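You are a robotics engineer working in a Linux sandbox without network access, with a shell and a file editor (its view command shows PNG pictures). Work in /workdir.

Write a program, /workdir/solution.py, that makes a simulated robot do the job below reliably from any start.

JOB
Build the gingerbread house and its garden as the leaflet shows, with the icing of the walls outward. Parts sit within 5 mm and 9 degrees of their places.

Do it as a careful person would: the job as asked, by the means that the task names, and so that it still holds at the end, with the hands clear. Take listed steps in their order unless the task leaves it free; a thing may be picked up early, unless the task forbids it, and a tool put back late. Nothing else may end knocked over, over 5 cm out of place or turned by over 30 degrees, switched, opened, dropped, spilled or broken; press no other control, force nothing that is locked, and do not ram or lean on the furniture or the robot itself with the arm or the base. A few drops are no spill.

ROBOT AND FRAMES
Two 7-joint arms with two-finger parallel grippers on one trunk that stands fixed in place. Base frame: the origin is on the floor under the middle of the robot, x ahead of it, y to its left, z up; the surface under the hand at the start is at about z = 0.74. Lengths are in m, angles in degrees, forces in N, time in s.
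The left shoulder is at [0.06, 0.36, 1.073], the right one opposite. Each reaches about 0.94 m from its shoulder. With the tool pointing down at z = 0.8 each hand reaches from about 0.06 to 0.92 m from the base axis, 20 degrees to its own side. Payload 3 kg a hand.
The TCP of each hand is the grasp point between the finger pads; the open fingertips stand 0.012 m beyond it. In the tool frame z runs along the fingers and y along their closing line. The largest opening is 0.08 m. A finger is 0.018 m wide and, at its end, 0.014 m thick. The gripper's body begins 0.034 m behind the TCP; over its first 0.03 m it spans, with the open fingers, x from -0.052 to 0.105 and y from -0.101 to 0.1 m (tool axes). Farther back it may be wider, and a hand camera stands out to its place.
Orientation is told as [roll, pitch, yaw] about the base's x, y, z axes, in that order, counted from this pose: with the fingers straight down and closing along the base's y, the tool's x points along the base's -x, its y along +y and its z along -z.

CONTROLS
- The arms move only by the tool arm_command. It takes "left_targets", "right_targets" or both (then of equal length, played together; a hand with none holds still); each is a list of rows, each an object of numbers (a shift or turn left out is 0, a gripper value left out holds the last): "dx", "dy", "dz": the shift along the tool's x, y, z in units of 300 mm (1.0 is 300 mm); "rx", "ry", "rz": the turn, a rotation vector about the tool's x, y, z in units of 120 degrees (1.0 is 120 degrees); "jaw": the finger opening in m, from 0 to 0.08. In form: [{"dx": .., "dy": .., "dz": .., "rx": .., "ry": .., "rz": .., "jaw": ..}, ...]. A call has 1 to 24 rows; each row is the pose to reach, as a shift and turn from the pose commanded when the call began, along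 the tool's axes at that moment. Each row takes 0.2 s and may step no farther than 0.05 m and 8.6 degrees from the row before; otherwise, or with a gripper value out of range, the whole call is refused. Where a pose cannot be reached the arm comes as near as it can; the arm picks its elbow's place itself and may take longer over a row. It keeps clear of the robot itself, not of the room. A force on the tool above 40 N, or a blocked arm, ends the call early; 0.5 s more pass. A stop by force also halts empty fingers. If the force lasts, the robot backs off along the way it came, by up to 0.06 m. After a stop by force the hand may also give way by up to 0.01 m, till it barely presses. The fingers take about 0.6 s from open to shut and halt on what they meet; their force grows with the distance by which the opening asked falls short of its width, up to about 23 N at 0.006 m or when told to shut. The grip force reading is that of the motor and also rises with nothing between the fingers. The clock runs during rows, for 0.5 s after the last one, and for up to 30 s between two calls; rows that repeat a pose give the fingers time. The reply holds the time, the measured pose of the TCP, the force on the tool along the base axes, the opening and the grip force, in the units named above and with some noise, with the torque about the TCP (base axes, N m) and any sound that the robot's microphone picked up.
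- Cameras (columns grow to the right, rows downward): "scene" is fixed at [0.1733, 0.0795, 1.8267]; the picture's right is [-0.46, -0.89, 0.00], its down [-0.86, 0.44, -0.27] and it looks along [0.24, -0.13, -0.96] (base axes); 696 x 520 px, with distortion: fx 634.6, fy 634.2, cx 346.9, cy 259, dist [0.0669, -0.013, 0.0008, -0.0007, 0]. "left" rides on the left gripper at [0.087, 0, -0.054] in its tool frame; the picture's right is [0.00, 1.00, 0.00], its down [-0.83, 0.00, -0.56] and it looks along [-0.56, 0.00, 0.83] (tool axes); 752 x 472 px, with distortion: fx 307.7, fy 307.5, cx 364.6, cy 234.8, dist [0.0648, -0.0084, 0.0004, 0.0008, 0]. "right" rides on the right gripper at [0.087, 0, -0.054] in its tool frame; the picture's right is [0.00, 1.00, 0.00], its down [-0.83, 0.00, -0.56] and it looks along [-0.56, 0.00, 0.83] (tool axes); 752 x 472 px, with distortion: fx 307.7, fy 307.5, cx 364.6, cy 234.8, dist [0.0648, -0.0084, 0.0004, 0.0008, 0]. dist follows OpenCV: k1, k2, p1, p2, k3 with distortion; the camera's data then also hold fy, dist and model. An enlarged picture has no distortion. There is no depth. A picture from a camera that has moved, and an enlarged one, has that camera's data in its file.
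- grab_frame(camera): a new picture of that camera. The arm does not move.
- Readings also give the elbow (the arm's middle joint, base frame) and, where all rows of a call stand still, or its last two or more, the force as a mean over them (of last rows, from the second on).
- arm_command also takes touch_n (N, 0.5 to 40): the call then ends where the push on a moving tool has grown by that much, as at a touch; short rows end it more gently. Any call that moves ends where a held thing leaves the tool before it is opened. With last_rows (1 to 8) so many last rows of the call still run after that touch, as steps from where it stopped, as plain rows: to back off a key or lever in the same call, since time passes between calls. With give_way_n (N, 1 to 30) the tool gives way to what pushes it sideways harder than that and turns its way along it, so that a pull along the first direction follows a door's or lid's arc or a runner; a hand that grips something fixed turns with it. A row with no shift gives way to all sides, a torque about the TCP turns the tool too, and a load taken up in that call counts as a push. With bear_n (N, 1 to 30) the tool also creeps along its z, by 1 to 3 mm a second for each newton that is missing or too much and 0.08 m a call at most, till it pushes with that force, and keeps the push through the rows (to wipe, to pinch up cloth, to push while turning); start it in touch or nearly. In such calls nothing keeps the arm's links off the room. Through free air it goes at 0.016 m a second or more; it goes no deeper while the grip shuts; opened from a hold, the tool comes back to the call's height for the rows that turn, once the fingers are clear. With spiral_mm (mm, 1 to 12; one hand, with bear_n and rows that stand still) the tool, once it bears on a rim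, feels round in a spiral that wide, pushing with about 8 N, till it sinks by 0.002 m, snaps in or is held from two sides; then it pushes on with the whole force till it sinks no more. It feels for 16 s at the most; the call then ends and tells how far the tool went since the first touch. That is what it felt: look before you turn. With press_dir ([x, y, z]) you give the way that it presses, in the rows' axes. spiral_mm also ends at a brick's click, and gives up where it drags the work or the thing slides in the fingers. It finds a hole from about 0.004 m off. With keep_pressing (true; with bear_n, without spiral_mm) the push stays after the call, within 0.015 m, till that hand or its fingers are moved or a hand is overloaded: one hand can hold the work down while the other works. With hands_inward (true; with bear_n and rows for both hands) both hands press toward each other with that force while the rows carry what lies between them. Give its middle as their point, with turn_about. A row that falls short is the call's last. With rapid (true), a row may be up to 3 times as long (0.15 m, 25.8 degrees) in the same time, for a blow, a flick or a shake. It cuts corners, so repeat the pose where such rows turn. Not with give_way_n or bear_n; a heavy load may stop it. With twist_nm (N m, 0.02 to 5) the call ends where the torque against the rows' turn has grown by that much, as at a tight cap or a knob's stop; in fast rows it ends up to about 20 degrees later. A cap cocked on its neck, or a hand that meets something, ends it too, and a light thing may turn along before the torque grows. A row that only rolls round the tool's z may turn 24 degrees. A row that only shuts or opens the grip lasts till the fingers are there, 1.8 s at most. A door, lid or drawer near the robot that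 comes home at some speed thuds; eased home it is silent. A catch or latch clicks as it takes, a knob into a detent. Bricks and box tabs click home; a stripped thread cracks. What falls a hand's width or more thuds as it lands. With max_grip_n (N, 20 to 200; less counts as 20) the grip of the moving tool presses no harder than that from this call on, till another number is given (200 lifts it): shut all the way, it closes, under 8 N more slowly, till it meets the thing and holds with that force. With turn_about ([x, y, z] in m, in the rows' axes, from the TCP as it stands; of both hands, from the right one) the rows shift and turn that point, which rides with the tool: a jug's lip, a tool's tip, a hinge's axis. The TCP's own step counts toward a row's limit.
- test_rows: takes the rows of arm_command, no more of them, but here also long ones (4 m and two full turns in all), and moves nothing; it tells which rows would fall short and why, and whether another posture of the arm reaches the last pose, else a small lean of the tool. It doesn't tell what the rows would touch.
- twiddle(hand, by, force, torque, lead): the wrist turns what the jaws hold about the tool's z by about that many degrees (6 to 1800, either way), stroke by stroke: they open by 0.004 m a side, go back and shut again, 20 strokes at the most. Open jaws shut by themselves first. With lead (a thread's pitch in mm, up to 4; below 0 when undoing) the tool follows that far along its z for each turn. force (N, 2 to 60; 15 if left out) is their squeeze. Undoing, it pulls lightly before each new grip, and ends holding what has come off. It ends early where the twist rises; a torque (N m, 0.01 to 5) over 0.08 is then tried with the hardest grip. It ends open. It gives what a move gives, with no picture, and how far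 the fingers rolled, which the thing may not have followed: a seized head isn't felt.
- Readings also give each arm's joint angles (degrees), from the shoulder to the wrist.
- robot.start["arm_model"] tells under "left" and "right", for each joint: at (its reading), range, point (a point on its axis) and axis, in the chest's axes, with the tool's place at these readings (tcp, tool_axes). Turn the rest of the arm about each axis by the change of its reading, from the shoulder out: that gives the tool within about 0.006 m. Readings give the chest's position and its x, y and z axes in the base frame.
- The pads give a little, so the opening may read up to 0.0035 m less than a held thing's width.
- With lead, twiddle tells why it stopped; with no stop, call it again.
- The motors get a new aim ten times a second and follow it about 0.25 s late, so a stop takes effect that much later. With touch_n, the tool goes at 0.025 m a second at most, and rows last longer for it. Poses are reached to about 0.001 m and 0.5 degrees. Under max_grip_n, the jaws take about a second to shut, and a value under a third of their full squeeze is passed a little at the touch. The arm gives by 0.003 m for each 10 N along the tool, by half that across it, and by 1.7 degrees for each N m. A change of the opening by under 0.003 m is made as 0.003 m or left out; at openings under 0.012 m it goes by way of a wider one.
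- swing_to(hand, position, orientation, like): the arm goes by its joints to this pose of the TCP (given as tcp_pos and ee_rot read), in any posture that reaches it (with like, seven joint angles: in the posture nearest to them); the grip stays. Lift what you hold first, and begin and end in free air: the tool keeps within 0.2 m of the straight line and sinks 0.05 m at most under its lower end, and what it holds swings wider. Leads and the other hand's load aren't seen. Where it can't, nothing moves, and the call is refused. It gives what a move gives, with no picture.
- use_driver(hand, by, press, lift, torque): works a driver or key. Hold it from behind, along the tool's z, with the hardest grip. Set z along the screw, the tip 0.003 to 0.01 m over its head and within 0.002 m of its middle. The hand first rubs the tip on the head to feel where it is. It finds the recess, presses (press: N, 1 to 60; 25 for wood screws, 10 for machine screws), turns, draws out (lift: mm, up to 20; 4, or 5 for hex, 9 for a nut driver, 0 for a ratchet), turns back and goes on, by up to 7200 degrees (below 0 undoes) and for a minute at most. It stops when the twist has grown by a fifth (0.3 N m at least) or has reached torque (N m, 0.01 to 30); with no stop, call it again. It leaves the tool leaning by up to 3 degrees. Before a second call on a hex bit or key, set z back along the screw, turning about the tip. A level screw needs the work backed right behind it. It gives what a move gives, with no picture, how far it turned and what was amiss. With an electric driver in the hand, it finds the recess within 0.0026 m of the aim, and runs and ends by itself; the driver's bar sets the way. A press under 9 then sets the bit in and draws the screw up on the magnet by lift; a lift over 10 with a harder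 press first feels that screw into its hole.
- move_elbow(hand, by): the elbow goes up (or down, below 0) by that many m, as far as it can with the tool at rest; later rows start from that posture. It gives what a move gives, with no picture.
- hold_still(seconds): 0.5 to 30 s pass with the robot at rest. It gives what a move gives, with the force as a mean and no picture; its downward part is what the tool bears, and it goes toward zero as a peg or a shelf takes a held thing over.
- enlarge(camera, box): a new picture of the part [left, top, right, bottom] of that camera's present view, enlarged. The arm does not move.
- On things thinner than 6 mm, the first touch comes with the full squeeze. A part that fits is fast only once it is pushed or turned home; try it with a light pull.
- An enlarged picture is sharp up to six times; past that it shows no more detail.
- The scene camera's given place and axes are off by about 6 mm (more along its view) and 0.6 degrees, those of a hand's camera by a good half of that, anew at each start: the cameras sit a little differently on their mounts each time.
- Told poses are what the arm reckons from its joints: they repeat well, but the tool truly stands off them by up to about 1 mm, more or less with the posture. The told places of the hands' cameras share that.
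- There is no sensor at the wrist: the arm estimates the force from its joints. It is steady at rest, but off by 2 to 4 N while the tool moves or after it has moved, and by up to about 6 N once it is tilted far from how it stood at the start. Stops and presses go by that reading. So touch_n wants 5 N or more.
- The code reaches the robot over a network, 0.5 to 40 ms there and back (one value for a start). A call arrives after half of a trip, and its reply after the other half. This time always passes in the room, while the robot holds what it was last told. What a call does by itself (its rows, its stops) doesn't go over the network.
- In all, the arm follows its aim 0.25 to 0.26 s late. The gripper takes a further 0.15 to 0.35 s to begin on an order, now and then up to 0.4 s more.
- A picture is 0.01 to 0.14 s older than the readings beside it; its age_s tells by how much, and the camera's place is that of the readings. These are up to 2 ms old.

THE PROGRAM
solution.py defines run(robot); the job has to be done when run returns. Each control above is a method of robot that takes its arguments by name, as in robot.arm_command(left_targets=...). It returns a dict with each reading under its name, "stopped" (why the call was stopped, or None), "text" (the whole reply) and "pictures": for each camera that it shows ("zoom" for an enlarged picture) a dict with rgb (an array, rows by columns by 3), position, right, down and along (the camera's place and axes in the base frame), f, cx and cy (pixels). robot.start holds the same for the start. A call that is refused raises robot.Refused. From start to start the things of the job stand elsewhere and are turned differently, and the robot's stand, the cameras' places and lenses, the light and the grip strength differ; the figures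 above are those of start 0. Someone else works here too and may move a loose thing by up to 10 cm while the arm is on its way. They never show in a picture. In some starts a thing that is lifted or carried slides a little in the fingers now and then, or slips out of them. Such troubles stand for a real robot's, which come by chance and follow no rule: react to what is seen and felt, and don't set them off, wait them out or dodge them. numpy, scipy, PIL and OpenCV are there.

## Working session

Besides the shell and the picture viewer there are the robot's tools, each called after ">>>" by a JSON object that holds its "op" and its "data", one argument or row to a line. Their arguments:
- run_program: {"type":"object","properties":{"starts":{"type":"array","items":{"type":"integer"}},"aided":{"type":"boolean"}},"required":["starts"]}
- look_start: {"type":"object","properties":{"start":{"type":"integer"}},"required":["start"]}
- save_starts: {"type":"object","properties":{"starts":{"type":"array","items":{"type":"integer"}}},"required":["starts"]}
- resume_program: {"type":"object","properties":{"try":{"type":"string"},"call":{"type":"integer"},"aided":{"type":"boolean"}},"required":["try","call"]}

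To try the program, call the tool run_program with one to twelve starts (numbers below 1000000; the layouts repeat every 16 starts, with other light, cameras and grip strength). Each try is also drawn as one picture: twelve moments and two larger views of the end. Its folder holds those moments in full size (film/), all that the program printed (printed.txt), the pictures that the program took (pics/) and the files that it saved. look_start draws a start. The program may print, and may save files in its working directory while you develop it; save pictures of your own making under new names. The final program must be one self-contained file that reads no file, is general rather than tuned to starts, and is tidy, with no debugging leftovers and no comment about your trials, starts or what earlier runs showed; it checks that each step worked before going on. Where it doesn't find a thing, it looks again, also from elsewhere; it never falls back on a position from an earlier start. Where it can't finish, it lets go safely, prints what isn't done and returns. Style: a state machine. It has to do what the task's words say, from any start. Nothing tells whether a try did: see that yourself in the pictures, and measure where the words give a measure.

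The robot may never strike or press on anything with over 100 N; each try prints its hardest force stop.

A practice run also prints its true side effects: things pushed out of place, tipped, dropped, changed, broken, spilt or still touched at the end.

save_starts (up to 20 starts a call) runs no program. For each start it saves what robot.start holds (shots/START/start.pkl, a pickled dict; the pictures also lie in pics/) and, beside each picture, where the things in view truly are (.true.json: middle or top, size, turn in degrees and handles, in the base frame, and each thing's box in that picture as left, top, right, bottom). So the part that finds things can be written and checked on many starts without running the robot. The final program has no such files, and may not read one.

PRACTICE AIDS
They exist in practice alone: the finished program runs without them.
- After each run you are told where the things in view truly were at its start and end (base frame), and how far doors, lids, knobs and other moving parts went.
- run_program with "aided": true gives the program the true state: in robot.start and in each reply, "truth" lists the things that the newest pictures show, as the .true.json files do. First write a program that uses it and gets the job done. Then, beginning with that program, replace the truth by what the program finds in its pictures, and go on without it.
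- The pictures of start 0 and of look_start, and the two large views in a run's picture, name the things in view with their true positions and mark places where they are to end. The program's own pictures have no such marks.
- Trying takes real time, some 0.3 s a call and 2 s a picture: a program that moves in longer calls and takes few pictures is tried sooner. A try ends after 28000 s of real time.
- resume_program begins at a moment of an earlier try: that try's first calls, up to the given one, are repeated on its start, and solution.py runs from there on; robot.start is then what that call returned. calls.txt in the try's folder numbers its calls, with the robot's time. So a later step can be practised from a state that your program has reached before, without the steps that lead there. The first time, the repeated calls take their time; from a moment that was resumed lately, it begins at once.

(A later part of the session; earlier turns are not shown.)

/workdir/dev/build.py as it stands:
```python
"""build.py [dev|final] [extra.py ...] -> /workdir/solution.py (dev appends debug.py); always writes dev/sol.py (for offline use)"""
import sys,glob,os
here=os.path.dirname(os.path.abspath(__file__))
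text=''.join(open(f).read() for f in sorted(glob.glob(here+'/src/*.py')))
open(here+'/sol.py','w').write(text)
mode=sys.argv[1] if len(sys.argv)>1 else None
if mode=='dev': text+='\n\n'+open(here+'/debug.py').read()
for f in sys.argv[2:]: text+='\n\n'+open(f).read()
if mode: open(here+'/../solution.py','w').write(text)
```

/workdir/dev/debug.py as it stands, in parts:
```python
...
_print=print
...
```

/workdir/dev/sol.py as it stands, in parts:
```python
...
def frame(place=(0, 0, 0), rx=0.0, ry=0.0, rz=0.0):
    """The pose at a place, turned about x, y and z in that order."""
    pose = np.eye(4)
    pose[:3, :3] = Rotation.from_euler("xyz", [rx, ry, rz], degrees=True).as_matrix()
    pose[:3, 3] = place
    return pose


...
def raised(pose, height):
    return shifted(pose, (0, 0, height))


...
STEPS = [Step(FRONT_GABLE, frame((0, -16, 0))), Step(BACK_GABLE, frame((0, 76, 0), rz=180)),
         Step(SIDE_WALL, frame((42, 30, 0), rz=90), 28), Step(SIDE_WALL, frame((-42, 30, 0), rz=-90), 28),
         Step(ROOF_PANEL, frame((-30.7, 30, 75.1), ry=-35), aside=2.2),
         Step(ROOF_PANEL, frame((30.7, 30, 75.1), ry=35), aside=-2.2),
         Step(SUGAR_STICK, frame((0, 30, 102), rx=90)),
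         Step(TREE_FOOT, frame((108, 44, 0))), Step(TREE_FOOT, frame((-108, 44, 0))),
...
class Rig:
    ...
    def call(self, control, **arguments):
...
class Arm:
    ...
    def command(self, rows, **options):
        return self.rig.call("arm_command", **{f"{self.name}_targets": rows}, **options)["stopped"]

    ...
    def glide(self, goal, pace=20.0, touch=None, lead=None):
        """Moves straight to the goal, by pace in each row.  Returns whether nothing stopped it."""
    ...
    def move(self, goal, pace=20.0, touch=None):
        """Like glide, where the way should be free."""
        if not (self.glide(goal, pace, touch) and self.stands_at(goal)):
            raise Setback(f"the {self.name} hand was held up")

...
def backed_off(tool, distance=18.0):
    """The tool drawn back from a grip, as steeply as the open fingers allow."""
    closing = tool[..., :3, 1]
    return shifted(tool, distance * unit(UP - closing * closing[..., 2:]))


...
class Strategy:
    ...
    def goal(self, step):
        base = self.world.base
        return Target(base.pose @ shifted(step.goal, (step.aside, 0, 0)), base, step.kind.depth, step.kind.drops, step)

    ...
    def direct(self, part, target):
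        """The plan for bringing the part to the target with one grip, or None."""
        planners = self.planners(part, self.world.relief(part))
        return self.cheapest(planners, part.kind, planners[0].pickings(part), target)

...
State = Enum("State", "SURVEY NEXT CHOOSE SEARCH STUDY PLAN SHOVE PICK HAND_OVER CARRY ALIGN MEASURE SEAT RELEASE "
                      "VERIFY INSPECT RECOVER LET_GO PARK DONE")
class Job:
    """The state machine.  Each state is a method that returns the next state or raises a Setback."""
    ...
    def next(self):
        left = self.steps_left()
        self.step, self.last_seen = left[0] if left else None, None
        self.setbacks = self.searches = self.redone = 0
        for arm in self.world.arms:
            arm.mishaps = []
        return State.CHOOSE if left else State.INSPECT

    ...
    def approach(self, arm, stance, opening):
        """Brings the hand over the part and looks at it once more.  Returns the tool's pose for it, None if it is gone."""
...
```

>>> {"op": "run_program", "data": {
  "starts": [86,80,81,82,84,87,94,95,91],
  "aided": true
}}

```text
start 86: the program ran to its end; ended at 927 s after 554 calls; force stops 0; side effects: house wall0 broken; house fir0 broken; house fir1 broken; house tip1 broken; picture: runs/034_start86/film.png
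truly, at the start (base frame, m): iced house base middle [0.584, -0.016, 0.75], turned -91.0 degrees; back gable middle [0.654, 0.319, 0.798], turned -88.0 degrees; front gable middle [0.602, 0.233, 0.798], turned -88.0 degrees; side wall middle [0.544, 0.326, 0.781], turned -88.0 degrees; side wall middle [0.548, 0.22, 0.781], turned -88.0 degrees; lower tree half middle [0.489, 0.324, 0.783], turned -88.0 degrees; gingerbread fence middle [0.434, 0.322, 0.767], turned -88.0 degrees; lower tree half middle [0.493, 0.218, 0.783], turned -88.0 degrees; gingerbread fence middle [0.438, 0.216, 0.767], turned -88.0 degrees; upper tree half middle [0.658, 0.207, 0.782], turned -88.0 degrees; roof panel middle [0.616, -0.272, 0.769], turned -89.0 degrees; candy cane middle [0.477, -0.259, 0.782], turned -89.0 degrees; upper tree half middle [0.598, 0.345, 0.782], turned -88.0 degrees; roof panel middle [0.663, -0.387, 0.769], turned 150.0 degrees; candy cane middle [0.479, -0.395, 0.782], turned -89.0 degrees; sugar stick middle [0.526, -0.325, 0.765], turned -89.0 degrees
truly, at the end (base frame, m): iced house base middle [0.584, -0.016, 0.75], turned -91.0 degrees; back gable middle [0.655, 0.319, 0.798], turned -88.0 degrees; front gable middle [0.602, 0.233, 0.798], turned -88.0 degrees; side wall middle [0.545, 0.325, 0.781], turned -88.0 degrees; side wall middle [0.548, 0.22, 0.781], turned -88.0 degrees; lower tree half middle [0.488, 0.324, 0.783], turned -88.0 degrees; gingerbread fence middle [0.434, 0.321, 0.767], turned -88.0 degrees; lower tree half middle [0.493, 0.218, 0.783], turned -88.0 degrees; gingerbread fence middle [0.437, 0.217, 0.767], turned -89.0 degrees; upper tree half middle [0.659, 0.207, 0.782], turned -87.0 degrees; roof panel middle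 [0.616, -0.272, 0.769], turned -89.0 degrees; candy cane middle [0.477, -0.259, 0.782], turned -89.0 degrees; upper tree half middle [0.599, 0.344, 0.782], turned -88.0 degrees; roof panel middle [0.663, -0.387, 0.769], turned 150.0 degrees; candy cane middle [0.479, -0.395, 0.782], turned -89.0 degrees; sugar stick middle [0.526, -0.325, 0.765], turned -89.0 degrees
method 1 n 144 opening [3.6 4.6 5.  6.3 7.3] squeeze [ 0.   0.6  7.9 41.6 44.7]

start 80: the program ran to its end; ended at 934 s after 556 calls; force stops 0; side effects: house fir0 broken; picture: runs/034_start80/film.png
truly, at the start (base frame, m): iced house base middle [0.47, -0.006, 0.75], turned -88.0 degrees; back gable middle [0.596, 0.32, 0.798], turned -90.0 degrees; front gable middle [0.54, 0.237, 0.798], turned -90.0 degrees; side wall middle [0.486, 0.332, 0.781], turned -90.0 degrees; side wall middle [0.485, 0.226, 0.781], turned -90.0 degrees; lower tree half middle [0.431, 0.333, 0.783], turned -90.0 degrees; gingerbread fence middle [0.376, 0.333, 0.767], turned -90.0 degrees; lower tree half middle [0.43, 0.227, 0.783], turned -90.0 degrees; gingerbread fence middle [0.375, 0.227, 0.767], turned -90.0 degrees; upper tree half middle [0.595, 0.208, 0.782], turned -90.0 degrees; roof panel middle [0.567, -0.263, 0.769], turned -90.0 degrees; candy cane middle [0.429, -0.248, 0.782], turned -90.0 degrees; upper tree half middle [0.541, 0.349, 0.782], turned -90.0 degrees; roof panel middle [0.599, -0.389, 0.769], turned 169.0 degrees; candy cane middle [0.429, -0.384, 0.782], turned -90.0 degrees; sugar stick middle [0.47, -0.175, 0.747], turned 4.0 degrees
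truly, at the end (base frame, m): iced house base middle [0.47, -0.006, 0.75], turned -88.0 degrees; back gable middle [0.597, 0.321, 0.798], turned -91.0 degrees; front gable middle [0.542, 0.237, 0.798], turned -91.0 degrees; side wall middle [0.487, 0.332, 0.781], turned -90.0 degrees; side wall middle [0.485, 0.227, 0.781], turned -91.0 degrees; lower tree half middle [0.43, 0.333, 0.783], turned -91.0 degrees; gingerbread fence middle [0.376, 0.333, 0.767], turned -91.0 degrees; lower tree half middle [0.431, 0.227, 0.783], turned -90.0 degrees; gingerbread fence middle [0.374, 0.228, 0.767], turned -91.0 degrees; upper tree half middle [0.595, 0.209, 0.782], turned -90.0 degrees; roof panel middle [0.567, -0.263, 0.769], turned -90.0 degrees; candy cane middle [0.429, -0.248, 0.782], turned -90.0 degrees; upper tree half middle [0.542, 0.349, 0.782], turned -90.0 degrees; roof panel middle [0.599, -0.389, 0.769], turned 169.0 degrees; candy cane middle [0.429, -0.384, 0.782], turned -90.0 degrees; sugar stick middle [0.47, -0.175, 0.747], turned 4.0 degrees
method 0 n 144 opening [ 4.4  5.2  5.9  6.7 12.6] squeeze [ 0.   2.2 29.2 37.  40.5]

start 81: the program ran to its end; ended at 805 s after 557 calls; force stops 0; side effects: none; picture: runs/034_start81/film.png
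truly, at the start (base frame, m): iced house base middle [0.439, 0.036, 0.75], turned -96.0 degrees; back gable middle [0.555, 0.367, 0.798], turned -90.0 degrees; front gable middle [0.5, 0.283, 0.798], turned -90.0 degrees; side wall middle [0.445, 0.378, 0.781], turned -90.0 degrees; side wall middle [0.445, 0.272, 0.781], turned -90.0 degrees; lower tree half middle [0.39, 0.378, 0.783], turned -90.0 degrees; gingerbread fence middle [0.335, 0.378, 0.767], turned -90.0 degrees; lower tree half middle [0.39, 0.272, 0.783], turned -90.0 degrees; gingerbread fence middle [0.335, 0.272, 0.767], turned -90.0 degrees; upper tree half middle [0.555, 0.255, 0.782], turned -90.0 degrees; roof panel middle [0.52, -0.216, 0.769], turned -110.0 degrees; candy cane middle [0.371, -0.204, 0.782], turned -92.0 degrees; upper tree half middle [0.5, 0.395, 0.782], turned -90.0 degrees; roof panel middle [0.505, -0.326, 0.769], turned -92.0 degrees; candy cane middle [0.367, -0.34, 0.782], turned -91.0 degrees; sugar stick middle [0.417, -0.272, 0.765], turned -92.0 degrees
truly, at the end (base frame, m): iced house base middle [0.439, 0.036, 0.75], turned -96.0 degrees; back gable middle [0.556, 0.367, 0.798], turned -90.0 degrees; front gable middle [0.501, 0.283, 0.798], turned -90.0 degrees; side wall middle [0.446, 0.378, 0.781], turned -90.0 degrees; side wall middle [0.445, 0.272, 0.781], turned -90.0 degrees; lower tree half middle [0.39, 0.379, 0.783], turned -90.0 degrees; gingerbread fence middle [0.335, 0.378, 0.767], turned -90.0 degrees; lower tree half middle [0.39, 0.272, 0.783], turned -90.0 degrees; gingerbread fence middle [0.335, 0.272, 0.767], turned -91.0 degrees; upper tree half middle [0.556, 0.255, 0.782], turned -90.0 degrees; roof panel middle [0.52, -0.216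, 0.769], turned -110.0 degrees; candy cane middle [0.371, -0.204, 0.782], turned -92.0 degrees; upper tree half middle [0.501, 0.395, 0.782], turned -90.0 degrees; roof panel middle [0.505, -0.326, 0.769], turned -92.0 degrees; red gumdrop middle [0.348, -0.127, 0.749], turned -12.0 degrees; red gumdrop middle [0.425, -0.152, 0.75], turned -34.0 degrees
method 0 n 144 opening [6.5 6.8 7.  7.3 7.5] squeeze [14.1 18.  19.2 20.5 21.8]

start 82: the program ran to its end; ended at 844 s after 556 calls; force stops 0; side effects: none; picture: runs/034_start82/film.png
truly, at the start (base frame, m): iced house base middle [0.565, -0.07, 0.75], turned -90.0 degrees; back gable middle [0.667, 0.257, 0.798], turned -92.0 degrees; front gable middle [0.609, 0.175, 0.798], turned -92.0 degrees; side wall middle [0.557, 0.271, 0.781], turned -92.0 degrees; side wall middle [0.554, 0.166, 0.781], turned -92.0 degrees; lower tree half middle [0.502, 0.273, 0.783], turned -92.0 degrees; gingerbread fence middle [0.447, 0.275, 0.767], turned -92.0 degrees; lower tree half middle [0.499, 0.167, 0.783], turned -92.0 degrees; gingerbread fence middle [0.444, 0.169, 0.767], turned -92.0 degrees; upper tree half middle [0.663, 0.145, 0.782], turned -92.0 degrees; roof panel middle [0.61, -0.32, 0.769], turned -91.0 degrees; upper tree half middle [0.612, 0.287, 0.782], turned -92.0 degrees; roof panel middle [0.608, -0.424, 0.769], turned -91.0 degrees; candy cane middle [0.469, -0.439, 0.782], turned -91.0 degrees; sugar stick middle [0.519, -0.37, 0.765], turned -91.0 degrees; red gumdrop middle [0.592, -0.25, 0.75], turned 143.0 degrees
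truly, at the end (base frame, m): iced house base middle [0.565, -0.07, 0.75], turned -90.0 degrees; back gable middle [0.668, 0.257, 0.798], turned -92.0 degrees; front gable middle [0.61, 0.175, 0.798], turned -92.0 degrees; side wall middle [0.559, 0.272, 0.781], turned -92.0 degrees; side wall middle [0.555, 0.166, 0.781], turned -92.0 degrees; lower tree half middle [0.503, 0.273, 0.783], turned -92.0 degrees; gingerbread fence middle [0.448, 0.276, 0.767], turned -92.0 degrees; lower tree half middle [0.5, 0.168, 0.783], turned -91.0 degrees; gingerbread fence middle [0.445, 0.169, 0.767], turned -93.0 degrees; upper tree half middle [0.664, 0.145, 0.782], turned -91.0 degrees; roof panel middle [0.61, -0.32, 0.769], turned -91.0 degrees; candy cane middle [0.472, -0.303, 0.782], turned -91.0 degrees; upper tree half middle [0.614, 0.286, 0.782], turned -92.0 degrees; roof panel middle [0.608, -0.424, 0.769], turned -91.0 degrees; candy cane middle [0.469, -0.439, 0.782], turned -91.0 degrees; sugar stick middle [0.519, -0.37, 0.765], turned -91.0 degrees
method 1 n 144 opening [7.  7.1 7.3 7.5 7.7] squeeze [ 6.4  7.7 16.6 17.2 17.7]

start 84: the program ran to its end; ended at 827 s after 559 calls; force stops 0; side effects: none; picture: runs/034_start84/film.png
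truly, at the start (base frame, m): iced house base middle [0.487, 0.037, 0.75], turned -94.0 degrees; back gable middle [0.555, 0.367, 0.798], turned -90.0 degrees; front gable middle [0.5, 0.283, 0.798], turned -90.0 degrees; side wall middle [0.445, 0.378, 0.781], turned -90.0 degrees; side wall middle [0.445, 0.272, 0.781], turned -90.0 degrees; lower tree half middle [0.39, 0.378, 0.783], turned -90.0 degrees; gingerbread fence middle [0.335, 0.378, 0.767], turned -90.0 degrees; lower tree half middle [0.39, 0.272, 0.783], turned -90.0 degrees; gingerbread fence middle [0.335, 0.272, 0.767], turned -90.0 degrees; upper tree half middle [0.555, 0.255, 0.782], turned -90.0 degrees; roof panel middle [0.517, -0.213, 0.769], turned -90.0 degrees; candy cane middle [0.379, -0.199, 0.782], turned -90.0 degrees; upper tree half middle [0.5, 0.395, 0.782], turned -90.0 degrees; roof panel middle [0.581, -0.334, 0.769], turned 12.0 degrees; candy cane middle [0.379, -0.335, 0.782], turned -90.0 degrees; sugar stick middle [0.427, -0.265, 0.765], turned -90.0 degrees
truly, at the end (base frame, m): iced house base middle [0.487, 0.037, 0.75], turned -94.0 degrees; back gable middle [0.555, 0.367, 0.798], turned -90.0 degrees; front gable middle [0.5, 0.283, 0.798], turned -90.0 degrees; side wall middle [0.445, 0.378, 0.781], turned -90.0 degrees; side wall middle [0.445, 0.272, 0.781], turned -90.0 degrees; lower tree half middle [0.389, 0.378, 0.783], turned -90.0 degrees; gingerbread fence middle [0.334, 0.378, 0.767], turned -90.0 degrees; lower tree half middle [0.39, 0.272, 0.783], turned -89.0 degrees; gingerbread fence middle [0.335, 0.271, 0.767], turned -91.0 degrees; upper tree half middle [0.554, 0.255, 0.782], turned -90.0 degrees; roof panel middle [0.517, -0.213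, 0.769], turned -90.0 degrees; candy cane middle [0.379, -0.199, 0.782], turned -90.0 degrees; upper tree half middle [0.5, 0.395, 0.782], turned -90.0 degrees; roof panel middle [0.581, -0.334, 0.769], turned 12.0 degrees; sugar stick middle [0.427, -0.265, 0.765], turned -90.0 degrees; red gumdrop middle [0.5, -0.127, 0.75], turned 8.0 degrees
method 1 n 144 opening [6.6 6.6 7.3 7.3 7.6] squeeze [ 7.3  9.  18.8 20.  21. ]

start 87: the program ran to its end; ended at 931 s after 557 calls; force stops 0; side effects: none; picture: runs/034_start87/film.png
truly, at the start (base frame, m): iced house base middle [0.471, -0.118, 0.75], turned -89.0 degrees; back gable middle [0.55, 0.205, 0.798], turned -94.0 degrees; front gable middle [0.488, 0.126, 0.798], turned -94.0 degrees; side wall middle [0.441, 0.225, 0.781], turned -94.0 degrees; side wall middle [0.433, 0.119, 0.781], turned -94.0 degrees; lower tree half middle [0.386, 0.229, 0.783], turned -94.0 degrees; gingerbread fence middle [0.331, 0.233, 0.767], turned -94.0 degrees; lower tree half middle [0.378, 0.123, 0.783], turned -94.0 degrees; gingerbread fence middle [0.323, 0.128, 0.767], turned -94.0 degrees; upper tree half middle [0.541, 0.094, 0.782], turned -94.0 degrees; roof panel middle [0.514, -0.376, 0.769], turned -92.0 degrees; candy cane middle [0.376, -0.357, 0.782], turned -92.0 degrees; upper tree half middle [0.497, 0.238, 0.782], turned -94.0 degrees; roof panel middle [0.586, -0.504, 0.768], turned -116.0 degrees; candy cane middle [0.371, -0.493, 0.782], turned -92.0 degrees; sugar stick middle [0.422, -0.425, 0.765], turned -92.0 degrees
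truly, at the end (base frame, m): iced house base middle [0.471, -0.118, 0.75], turned -89.0 degrees; back gable middle [0.551, 0.205, 0.798], turned -95.0 degrees; front gable middle [0.488, 0.126, 0.798], turned -95.0 degrees; side wall middle [0.442, 0.224, 0.781], turned -95.0 degrees; side wall middle [0.433, 0.12, 0.781], turned -94.0 degrees; lower tree half middle [0.385, 0.23, 0.783], turned -95.0 degrees; gingerbread fence middle [0.331, 0.233, 0.767], turned -94.0 degrees; lower tree half middle [0.378, 0.123, 0.783], turned -93.0 degrees; gingerbread fence middle [0.322, 0.128, 0.767], turned -95.0 degrees; upper tree half middle [0.541, 0.094, 0.782], turned -94.0 degrees; roof panel middle [0.514, -0.376, 0.769], turned -92.0 degrees; candy cane middle [0.376, -0.357, 0.782], turned -92.0 degrees; upper tree half middle [0.497, 0.237, 0.782], turned -94.0 degrees; roof panel middle [0.586, -0.504, 0.768], turned -116.0 degrees; candy cane middle [0.371, -0.493, 0.782], turned -92.0 degrees; sugar stick middle [0.422, -0.425, 0.765], turned -92.0 degrees
method 0 n 144 opening [ 4.8  5.5  6.   6.4 12.6] squeeze [ 0.   8.1 31.1 35.7 37.9]

start 94: the program ran to its end; ended at 783 s after 555 calls; force stops 0; side effects: none; picture: runs/034_start94/film.png
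truly, at the start (base frame, m): iced house base middle [0.478, -0.104, 0.75], turned -88.0 degrees; back gable middle [0.555, 0.217, 0.798], turned -90.0 degrees; front gable middle [0.5, 0.133, 0.798], turned -90.0 degrees; side wall middle [0.445, 0.228, 0.781], turned -90.0 degrees; side wall middle [0.445, 0.122, 0.781], turned -90.0 degrees; lower tree half middle [0.39, 0.228, 0.783], turned -90.0 degrees; gingerbread fence middle [0.335, 0.228, 0.767], turned -90.0 degrees; lower tree half middle [0.39, 0.122, 0.783], turned -90.0 degrees; gingerbread fence middle [0.335, 0.122, 0.767], turned -90.0 degrees; upper tree half middle [0.555, 0.105, 0.782], turned -90.0 degrees; roof panel middle [0.491, -0.369, 0.769], turned -89.0 degrees; candy cane middle [0.353, -0.357, 0.782], turned -89.0 degrees; upper tree half middle [0.5, 0.245, 0.782], turned -90.0 degrees; roof panel middle [0.577, -0.481, 0.767], turned -97.0 degrees; candy cane middle [0.355, -0.493, 0.782], turned -89.0 degrees; sugar stick middle [0.402, -0.423, 0.765], turned -89.0 degrees
truly, at the end (base frame, m): iced house base middle [0.478, -0.104, 0.75], turned -88.0 degrees; back gable middle [0.555, 0.218, 0.798], turned -90.0 degrees; front gable middle [0.5, 0.134, 0.798], turned -90.0 degrees; side wall middle [0.445, 0.229, 0.781], turned -90.0 degrees; side wall middle [0.445, 0.123, 0.781], turned -90.0 degrees; lower tree half middle [0.39, 0.228, 0.783], turned -90.0 degrees; gingerbread fence middle [0.335, 0.228, 0.767], turned -90.0 degrees; lower tree half middle [0.39, 0.123, 0.783], turned -90.0 degrees; gingerbread fence middle [0.335, 0.122, 0.767], turned -90.0 degrees; upper tree half middle [0.555, 0.106, 0.782], turned -89.0 degrees; roof panel middle [0.491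, -0.369, 0.769], turned -89.0 degrees; candy cane middle [0.353, -0.357, 0.782], turned -89.0 degrees; upper tree half middle [0.5, 0.245, 0.782], turned -90.0 degrees; roof panel middle [0.577, -0.481, 0.767], turned -97.0 degrees; candy cane middle [0.355, -0.493, 0.782], turned -89.0 degrees; sugar stick middle [0.402, -0.423, 0.765], turned -89.0 degrees
method 0 n 144 opening [6.6 7.  7.4 7.4 7.4] squeeze [13.5 16.2 17.3 18.3 19.2]

start 95: the program ran to its end; ended at 817 s after 559 calls; force stops 0; side effects: none; picture: runs/034_start95/film.png
truly, at the start (base frame, m): iced house base middle [0.533, 0.035, 0.75], turned -95.0 degrees; back gable middle [0.599, 0.363, 0.798], turned -92.0 degrees; front gable middle [0.542, 0.281, 0.798], turned -92.0 degrees; side wall middle [0.489, 0.377, 0.781], turned -92.0 degrees; side wall middle [0.486, 0.271, 0.781], turned -92.0 degrees; lower tree half middle [0.434, 0.379, 0.783], turned -92.0 degrees; gingerbread fence middle [0.379, 0.38, 0.767], turned -92.0 degrees; lower tree half middle [0.431, 0.273, 0.783], turned -92.0 degrees; gingerbread fence middle [0.376, 0.274, 0.767], turned -92.0 degrees; upper tree half middle [0.596, 0.251, 0.782], turned -92.0 degrees; roof panel middle [0.571, -0.234, 0.769], turned -95.0 degrees; candy cane middle [0.434, -0.207, 0.782], turned -95.0 degrees; upper tree half middle [0.545, 0.393, 0.782], turned -92.0 degrees; roof panel middle [0.561, -0.338, 0.769], turned -95.0 degrees; candy cane middle [0.422, -0.343, 0.782], turned -95.0 degrees; sugar stick middle [0.476, -0.278, 0.765], turned -95.0 degrees
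truly, at the end (base frame, m): iced house base middle [0.533, 0.035, 0.75], turned -95.0 degrees; back gable middle [0.6, 0.363, 0.798], turned -92.0 degrees; front gable middle [0.542, 0.281, 0.798], turned -91.0 degrees; side wall middle [0.49, 0.377, 0.781], turned -92.0 degrees; side wall middle [0.487, 0.271, 0.781], turned -92.0 degrees; lower tree half middle [0.434, 0.378, 0.783], turned -92.0 degrees; gingerbread fence middle [0.379, 0.38, 0.767], turned -92.0 degrees; lower tree half middle [0.432, 0.273, 0.783], turned -91.0 degrees; gingerbread fence middle [0.377, 0.275, 0.767], turned -92.0 degrees; upper tree half middle [0.596, 0.251, 0.782], turned -91.0 degrees; roof panel middle [0.571, -0.234, 0.769], turned -95.0 degrees; candy cane middle [0.434, -0.207, 0.782], turned -95.0 degrees; upper tree half middle [0.545, 0.392, 0.782], turned -92.0 degrees; roof panel middle [0.561, -0.338, 0.769], turned -95.0 degrees; candy cane middle [0.422, -0.343, 0.782], turned -95.0 degrees; sugar stick middle [0.476, -0.278, 0.765], turned -95.0 degrees
method 1 n 144 opening [6.5 6.7 7.  7.3 7.4] squeeze [ 7.8 10.2 19.5 20.9 22.5]

start 91: the program ran to its end; ended at 823 s after 554 calls; force stops 0; side effects: none; picture: runs/034_start91/film.png
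truly, at the start (base frame, m): iced house base middle [0.567, -0.053, 0.75], turned 91.0 degrees; back gable middle [0.655, 0.267, 0.798], turned -90.0 degrees; front gable middle [0.6, 0.183, 0.798], turned -90.0 degrees; side wall middle [0.545, 0.278, 0.781], turned -90.0 degrees; side wall middle [0.545, 0.172, 0.781], turned -90.0 degrees; lower tree half middle [0.49, 0.278, 0.783], turned -90.0 degrees; gingerbread fence middle [0.435, 0.278, 0.767], turned -90.0 degrees; lower tree half middle [0.49, 0.172, 0.783], turned -90.0 degrees; gingerbread fence middle [0.435, 0.172, 0.767], turned -90.0 degrees; upper tree half middle [0.655, 0.155, 0.782], turned -90.0 degrees; roof panel middle [0.625, -0.291, 0.769], turned 144.0 degrees; candy cane middle [0.476, -0.306, 0.782], turned -92.0 degrees; upper tree half middle [0.6, 0.295, 0.782], turned -90.0 degrees; roof panel middle [0.611, -0.428, 0.769], turned -91.0 degrees; candy cane middle [0.473, -0.442, 0.782], turned -91.0 degrees; sugar stick middle [0.522, -0.374, 0.765], turned -91.0 degrees
truly, at the end (base frame, m): iced house base middle [0.567, -0.053, 0.75], turned 91.0 degrees; back gable middle [0.655, 0.268, 0.798], turned -90.0 degrees; front gable middle [0.602, 0.183, 0.798], turned -90.0 degrees; side wall middle [0.547, 0.279, 0.781], turned -90.0 degrees; side wall middle [0.546, 0.172, 0.781], turned -90.0 degrees; lower tree half middle [0.49, 0.278, 0.783], turned -90.0 degrees; gingerbread fence middle [0.437, 0.279, 0.767], turned -90.0 degrees; lower tree half middle [0.491, 0.172, 0.783], turned -90.0 degrees; gingerbread fence middle [0.436, 0.172, 0.767], turned -91.0 degrees; upper tree half middle [0.656, 0.156, 0.782], turned -89.0 degrees; roof panel middle [0.625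, -0.291, 0.769], turned 144.0 degrees; candy cane middle [0.476, -0.306, 0.782], turned -92.0 degrees; upper tree half middle [0.601, 0.295, 0.782], turned -90.0 degrees; roof panel middle [0.611, -0.428, 0.769], turned -91.0 degrees; candy cane middle [0.473, -0.442, 0.782], turned -91.0 degrees; sugar stick middle [0.522, -0.374, 0.765], turned -91.0 degrees
method 2 n 144 opening [6.  6.  6.5 6.9 7.5] squeeze [ 5.6  7.3 11.1 28.5 30.7]
```

```bash
cd /workdir && for s in 86 80 91; do grep RES runs/034_start$s/log.txt | sed 's/\], \[/ /g; s/, /\//g; s/\.[0-9] / /g' | cut -c1-170 | sed -n '1p;3p;5p;7p;9p'; done; grep RES runs/034_start82/log.txt | sed 's/\], \[/ /g; s/, /\//g; s/\.[0-9] / /g' | cut -c1-170 | sed -n '1p;7p'
```

```text
RES 1 front gable [[5.9/26 6.6/9 5.6/34 5.6/5 4.6/40 5.0/0 5.0/3 5.0/4 5.0/4 4.3/43 5.0/2 4.0/44 5.0/2 5.0/5 4.6/6 4.6/8.7]]
RES 1 upper tree half [[5.9/27 5.9/9 5.3/38 5.9/7 5.6/11 5.6/7 5.6/9 5.0/35 5.6/8 5.0/42 4.6/43 5.6/4 4.6/39 4.6/41 5.3/2 4.6/42.1]]
RES 1 side wall [[6.3/10 6.3/7 6.3/7 5.3/8 4.3/39 5.0/0 5.0/0 4.6/2 6.6/0 6.3/0 4.6/2 6.6/0 5.0/0 4.6/2 4.6/0 5.0/0.1]]
RES 1 lower tree half [[6.3/11 6.3/7 5.6/40 5.6/4 4.6/43 5.0/5 4.6/6 4.6/8 4.6/8 6.6/0 5.0/3 4.6/6 4.3/44 4.6/5 5.3/0 5.0/0.7]]
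RES 1 fence [[5.9/27 6.3/11 6.3/8 5.3/36 5.9/5 5.6/9 5.6/11 5.6/11 6.6/0 5.6/12 5.0/40 4.6/1 5.0/6 5.0/5 5.0/6 5.0/5.9]]
RES 0 front gable [[6.3/25 5.6/31 5.9/7 5.6/34 5.2/36 6.3/0 5.6/6 5.2/38 5.2/25 5.9/0 6.7/0 4.8/37 4.8/38 5.6/2 4.4/39 4.4/39.7]]
RES 0 upper tree half [[5.9/25 5.9/30 5.6/32 5.9/5 5.2/32 5.9/8 6.3/1 5.9/4 5.2/33 5.9/8 5.2/36 5.6/7 5.9/4 6.3/0 5.9/4 5.9/5.1]]
RES 0 side wall [[7.0/23 6.7/28 6.3/30 6.3/28 6.3/26 6.3/26 6.3/33 5.9/31 5.9/31 5.9/32 5.9/33 5.9/32 5.9/33 5.9/32 6.7/7 5.9/29.8]]
RES 0 lower tree half [[6.7/28 6.3/31 6.7/8 6.7/9 6.7/9 6.7/8 6.3/31 5.9/33 5.9/33 5.9/34 5.6/35 5.9/36 5.9/9 5.6/35 5.9/36 5.6/37.2]]
RES 0 fence [[6.7/27 6.3/32 5.9/34 5.6/34 5.6/35 6.3/7 12.6/1 6.3/7 12.6/0 6.3/6 5.9/10 5.6/36 6.3/6 5.9/9 5.6/34 5.9/7.3]]
RES 2 front gable [[6.5/24 6.3/27 6.0/29 6.5/8 6.5/8 6.3/8 6.5/5 6.3/8 6.3/7 6.3/9 6.3/7 6.3/8 6.5/6 6.3/8 6.5/5 6.3/7.8]]
RES 2 upper tree half [[7.0/25 6.7/25 6.5/27 6.5/26 6.5/28 6.5/27 6.3/26 6.3/28 6.5/27 6.3/27 6.3/28 6.3/28 6.5/29 6.3/28 6.3/27 6.3/27.7]]
RES 2 side wall [[6.7/11 6.7/10 7.0/10 7.0/10 6.3/26 6.0/28 6.5/8 6.5/8 6.5/8 6.5/8 6.5/7 6.5/7 6.5/8 6.5/8 6.5/8 6.5/7.3]]
RES 2 lower tree half [[7.3/12 7.0/12 7.0/12 7.0/12 6.7/26 7.0/11 7.0/10 6.7/28 7.0/11 6.7/27 7.0/11 6.7/28 7.0/12 6.7/27 7.0/12 6.7/27.9]]
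RES 2 fence [[6.5/24 6.3/27 6.3/29 6.0/29 6.0/29 6.5/7 6.0/30 6.5/8 6.5/8 6.0/29 6.5/8 6.0/29 6.5/7 6.0/29 6.5/7 6.0/29.1]]
RES 1 front gable [[7.3/16 7.3/16 7.5/8 7.3/16 7.3/17 7.3/17 7.3/16 7.3/16 7.3/16 7.5/8 7.3/16 7.3/16 7.3/17 7.3/16 7.3/16 7.3/17.2]]
RES 1 lower tree half [[7.7/6 7.5/17 7.7/8 7.7/8 7.7/8 7.5/16 7.7/8 7.7/7 7.5/16 7.5/17 7.7/8 7.7/8 7.5/16 7.7/8 7.5/16 7.5/16.7]]
```

```bash
cd /workdir && cat > dev/x_close.py <<'E'
def _exp(self):
    w=self.world; n=0
    def rows(*ws): return [{'jaw':x/1000} for x in ws]
    for part in w.parts[:10]:
        step=next(s for s in STEPS if s.kind is part.kind); self.step=step; self.part=part
        plan=self.strategy.direct(part,self.strategy.goal(step))
        if not plan or n>5: continue
        arm=plan.arm; limit=(20,200)[n%2]; n+=1
        tool=self.approach(arm,plan.pick,22)
        arm.move(backed_off(tool),5); arm.move(tool,5); res=[]
        for ask in (8.5,7.5,7,6.5,6,5.5,5,4.3,7.5,7,6.5,6):
            arm.command(rows(ask,ask,ask),max_grip_n=limit); a=(arm.opening,arm.squeeze)
            w.rig.call('hold_still',seconds=1); res.append(f'{ask}:{a[0]:.1f}/{a[1]:.0f}'+(f'>{arm.opening:.1f}/{arm.squeeze:.0f}' if abs(arm.squeeze-a[1])>2 else '')); arm.command(rows(22,22),max_grip_n=limit)
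        arm.move(raised(tool,60),10)
        _print(limit,part.kind.name[:7],' '.join(res))
    arm.command(rows(22,22)); res=[]
    for ask in (8.5,7.5,7,6.5,6,5.5,5,4.3,2,0):
        arm.command(rows(ask,ask,ask),max_grip_n=20); res.append(f'{ask}:{arm.opening:.1f}/{arm.squeeze:.1f}');  arm.command(rows(22,22))
    _print('free',' '.join(res))
    return State.DONE
Job.next=_exp
E
python dev/build.py dev dev/x_close.py
```

```text
(no output)
```

>>> {"op": "run_program", "data": {
  "starts": [86,82],
  "aided": true
}}

```text
start 86: the program ran to its end; ended at 573 s after 345 calls; force stops 0; side effects: none; picture: runs/035_start86/film.png
truly, at the start (base frame, m): iced house base middle [0.584, -0.016, 0.75], turned -91.0 degrees; back gable middle [0.654, 0.319, 0.798], turned -88.0 degrees; front gable middle [0.602, 0.233, 0.798], turned -88.0 degrees; side wall middle [0.544, 0.326, 0.781], turned -88.0 degrees; side wall middle [0.548, 0.22, 0.781], turned -88.0 degrees; lower tree half middle [0.489, 0.324, 0.783], turned -88.0 degrees; gingerbread fence middle [0.434, 0.322, 0.767], turned -88.0 degrees; lower tree half middle [0.493, 0.218, 0.783], turned -88.0 degrees; gingerbread fence middle [0.438, 0.216, 0.767], turned -88.0 degrees; upper tree half middle [0.658, 0.207, 0.782], turned -88.0 degrees; roof panel middle [0.616, -0.272, 0.769], turned -89.0 degrees; candy cane middle [0.477, -0.259, 0.782], turned -89.0 degrees; upper tree half middle [0.598, 0.345, 0.782], turned -88.0 degrees; roof panel middle [0.663, -0.387, 0.769], turned 150.0 degrees; candy cane middle [0.479, -0.395, 0.782], turned -89.0 degrees; sugar stick middle [0.526, -0.325, 0.765], turned -89.0 degrees
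truly, at the end (base frame, m): iced house base middle [0.584, -0.016, 0.75], turned -91.0 degrees; back gable middle [0.654, 0.319, 0.798], turned -88.0 degrees; front gable middle [0.602, 0.233, 0.798], turned -88.0 degrees; side wall middle [0.543, 0.326, 0.781], turned -88.0 degrees; side wall middle [0.548, 0.22, 0.781], turned -88.0 degrees; lower tree half middle [0.489, 0.324, 0.783], turned -88.0 degrees; gingerbread fence middle [0.434, 0.322, 0.767], turned -88.0 degrees; lower tree half middle [0.493, 0.218, 0.783], turned -87.0 degrees; gingerbread fence middle [0.438, 0.216, 0.767], turned -88.0 degrees; upper tree half middle [0.658, 0.207, 0.782], turned -87.0 degrees; roof panel middle [0.616, -0.272, 0.769], turned -89.0 degrees; candy cane middle [0.477, -0.259, 0.782], turned -89.0 degrees; upper tree half middle [0.598, 0.345, 0.782], turned -88.0 degrees; roof panel middle [0.663, -0.387, 0.769], turned 150.0 degrees; candy cane middle [0.479, -0.395, 0.782], turned -89.0 degrees; sugar stick middle [0.526, -0.325, 0.765], turned -89.0 degrees
20 front g 8.5:7.9/0 7.5:8.3/0 7:8.3/0 6.5:8.6/0>6.6/30 6:6.6/3 5.5:8.6/0 5:6.3/9 4.3:6.3/8 7.5:8.3/0 7:8.6/0 6.5:11.6/0 6:6.6/2
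200 back ga 8.5:9.2/0 7.5:7.6/5 7:6.9/2 6.5:6.6/4 6:6.6/6 5.5:6.6/6 5:6.6/6 4.3:5.9/9 7.5:7.6/0 7:7.3/0 6.5:6.3/0 6:6.9/0
20 upper t 8.5:9.6/0 7.5:6.3/26>7.3/2 7:8.3/0 6.5:9.9/0>6.3/32 6:7.3/0 5.5:5.6/35 5:6.3/6 4.3:5.9/8 7.5:8.3/0 7:8.9/0 6.5:8.9/0 6:7.3/0
200 upper t 8.5:8.9/0 7.5:7.9/1 7:5.9/26 6.5:6.6/4 6:6.3/6 5.5:6.3/6 5:6.3/7 4.3:5.6/5 7.5:7.3/0 7:5.9/0 6.5:6.3/0 6:6.6/0
20 side wa 8.5:9.2/0 7.5:7.9/2 7:9.2/0 6.5:7.6/6 6:8.3/0 5.5:5.0/35 5:5.9/0 4.3:5.3/8 7.5:8.6/0 7:5.9/0 6.5:9.9/0 6:9.6/0
200 lower t 8.5:7.9/1 7.5:8.3/0 7:6.6/0 6.5:7.3/0 6:6.9/0 5.5:6.6/4 5:6.3/6 4.3:5.3/8 7.5:6.9/0 7:7.6/0 6.5:7.3/0 6:6.3/0
free 8.5:8.9/0.2 7.5:9.2/0.0 7:7.6/0.0 6.5:8.6/0.1 6:8.9/0.1 5.5:8.9/0.0 5:5.0/0.1 4.3:5.6/0.0 2:2.6/0.0 0:0.0/34.1

start 82: the program ran to its end; ended at 534 s after 346 calls; force stops 0; side effects: none; picture: runs/035_start82/film.png
truly, at the start (base frame, m): iced house base middle [0.565, -0.07, 0.75], turned -90.0 degrees; back gable middle [0.667, 0.257, 0.798], turned -92.0 degrees; front gable middle [0.609, 0.175, 0.798], turned -92.0 degrees; side wall middle [0.557, 0.271, 0.781], turned -92.0 degrees; side wall middle [0.554, 0.166, 0.781], turned -92.0 degrees; lower tree half middle [0.502, 0.273, 0.783], turned -92.0 degrees; gingerbread fence middle [0.447, 0.275, 0.767], turned -92.0 degrees; lower tree half middle [0.499, 0.167, 0.783], turned -92.0 degrees; gingerbread fence middle [0.444, 0.169, 0.767], turned -92.0 degrees; upper tree half middle [0.663, 0.145, 0.782], turned -92.0 degrees; roof panel middle [0.61, -0.32, 0.769], turned -91.0 degrees; upper tree half middle [0.612, 0.287, 0.782], turned -92.0 degrees; roof panel middle [0.608, -0.424, 0.769], turned -91.0 degrees; candy cane middle [0.469,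 -0.439, 0.782], turned -91.0 degrees; sugar stick middle [0.519, -0.37, 0.765], turned -91.0 degrees; red gumdrop middle [0.592, -0.25, 0.75], turned 143.0 degrees
truly, at the end (base frame, m): iced house base middle [0.565, -0.07, 0.75], turned -90.0 degrees; back gable middle [0.667, 0.257, 0.798], turned -91.0 degrees; front gable middle [0.609, 0.175, 0.798], turned -92.0 degrees; side wall middle [0.557, 0.271, 0.781], turned -92.0 degrees; side wall middle [0.554, 0.166, 0.781], turned -92.0 degrees; lower tree half middle [0.502, 0.273, 0.783], turned -92.0 degrees; gingerbread fence middle [0.447, 0.275, 0.767], turned -92.0 degrees; lower tree half middle [0.499, 0.167, 0.783], turned -91.0 degrees; gingerbread fence middle [0.444, 0.169, 0.767], turned -92.0 degrees; upper tree half middle [0.663, 0.145, 0.782], turned -91.0 degrees; roof panel middle [0.61, -0.32, 0.769], turned -91.0 degrees; candy cane middle [0.472, -0.303, 0.782], turned -91.0 degrees; upper tree half middle [0.613, 0.287, 0.782], turned -92.0 degrees; roof panel middle [0.608, -0.424, 0.769], turned -91.0 degrees; candy cane middle [0.469, -0.439, 0.782], turned -91.0 degrees; sugar stick middle [0.519, -0.37, 0.765], turned -91.0 degrees
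20 front g 8.5:9.0/0 7.5:8.0/0 7:7.7/4 6.5:7.7/5 6:7.7/5 5.5:7.7/5 5:7.7/7 4.3:7.3/17 7.5:7.8/2 7:7.3/16 6.5:7.8/3 6:7.7/4
200 back ga 8.5:9.4/0 7.5:7.8/2 7:7.3/16 6.5:7.8/2 6:7.7/4 5.5:7.7/4 5:7.3/17 4.3:7.3/17 7.5:7.8/3 7:7.3/16 6.5:7.8/2 6:7.7/5
20 upper t 8.5:9.4/0 7.5:7.8/2 7:7.3/16 6.5:7.8/3 6:7.7/4 5.5:7.7/5 5:7.1/17 4.3:7.5/8 7.5:7.8/2 7:7.1/15 6.5:7.8/3 6:7.7/4
200 upper t 8.5:9.4/0 7.5:7.8/2 7:7.1/15 6.5:7.8/3 6:7.7/5 5.5:7.7/5 5:7.1/18 4.3:7.1/16 7.5:8.3/0 7:7.8/3 6.5:7.7/4 6:7.7/5
20 side wa 8.5:9.4/0 7.5:7.8/3 7:7.3/16 6.5:7.8/2 6:7.7/5 5.5:7.7/5 5:7.1/16 4.3:7.1/17 7.5:8.3/0 7:7.7/2 6.5:7.1/16 6:7.7/3
200 lower t 8.5:9.4/0 7.5:7.8/3 7:7.5/16 6.5:7.8/2 6:7.8/4 5.5:7.7/5 5:7.3/16 4.3:7.3/17 7.5:7.8/3 7:7.3/16 6.5:7.8/2 6:7.7/4
free 8.5:9.4/0.1 7.5:6.6/0.1 7:7.1/0.1 6.5:6.1/0.1 6:6.5/0.0 5.5:4.9/0.3 5:4.1/0.1 4.3:4.1/0.0 2:1.9/0.1 0:0.0/17.0
```

```bash
cd /workdir && cat > dev/x_close.py <<'E'
def _exp(self):
    w=self.world; n=0; rng=np.random.default_rng(1)
    def rows(*ws): return [{'jaw':x/1000} for x in ws]
    for part in w.parts[:12]:
        step=next(s for s in STEPS if s.kind is part.kind); self.step=step; self.part=part
        plan=self.strategy.direct(part,self.strategy.goal(step))
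        if not plan or plan.hold.width>10: continue
        arm=plan.arm; ask=plan.hold.width-(2.7,2.3,1.9)[n%3]; n+=1
        tool=self.approach(arm,plan.pick,22)
        arm.move(backed_off(tool),5); res=[]
        for k in range(10):
            arm.glide(tool@frame((0,rng.uniform(-1.5,1.5),0)),6,lead=backed_off(tool,4))
            arm.command(rows(ask,ask,ask),max_grip_n=200)
            res.append(f'{arm.opening:.1f}/{arm.squeeze:.0f}'); arm.command(rows(22,22),max_grip_n=200)
        arm.move(raised(tool,60),10)
        _print(round(ask,1),part.kind.name[:5],' '.join(res))
    return State.DONE
Job.next=_exp
E
python dev/build.py dev dev/x_close.py
```

```text
(no output)
```

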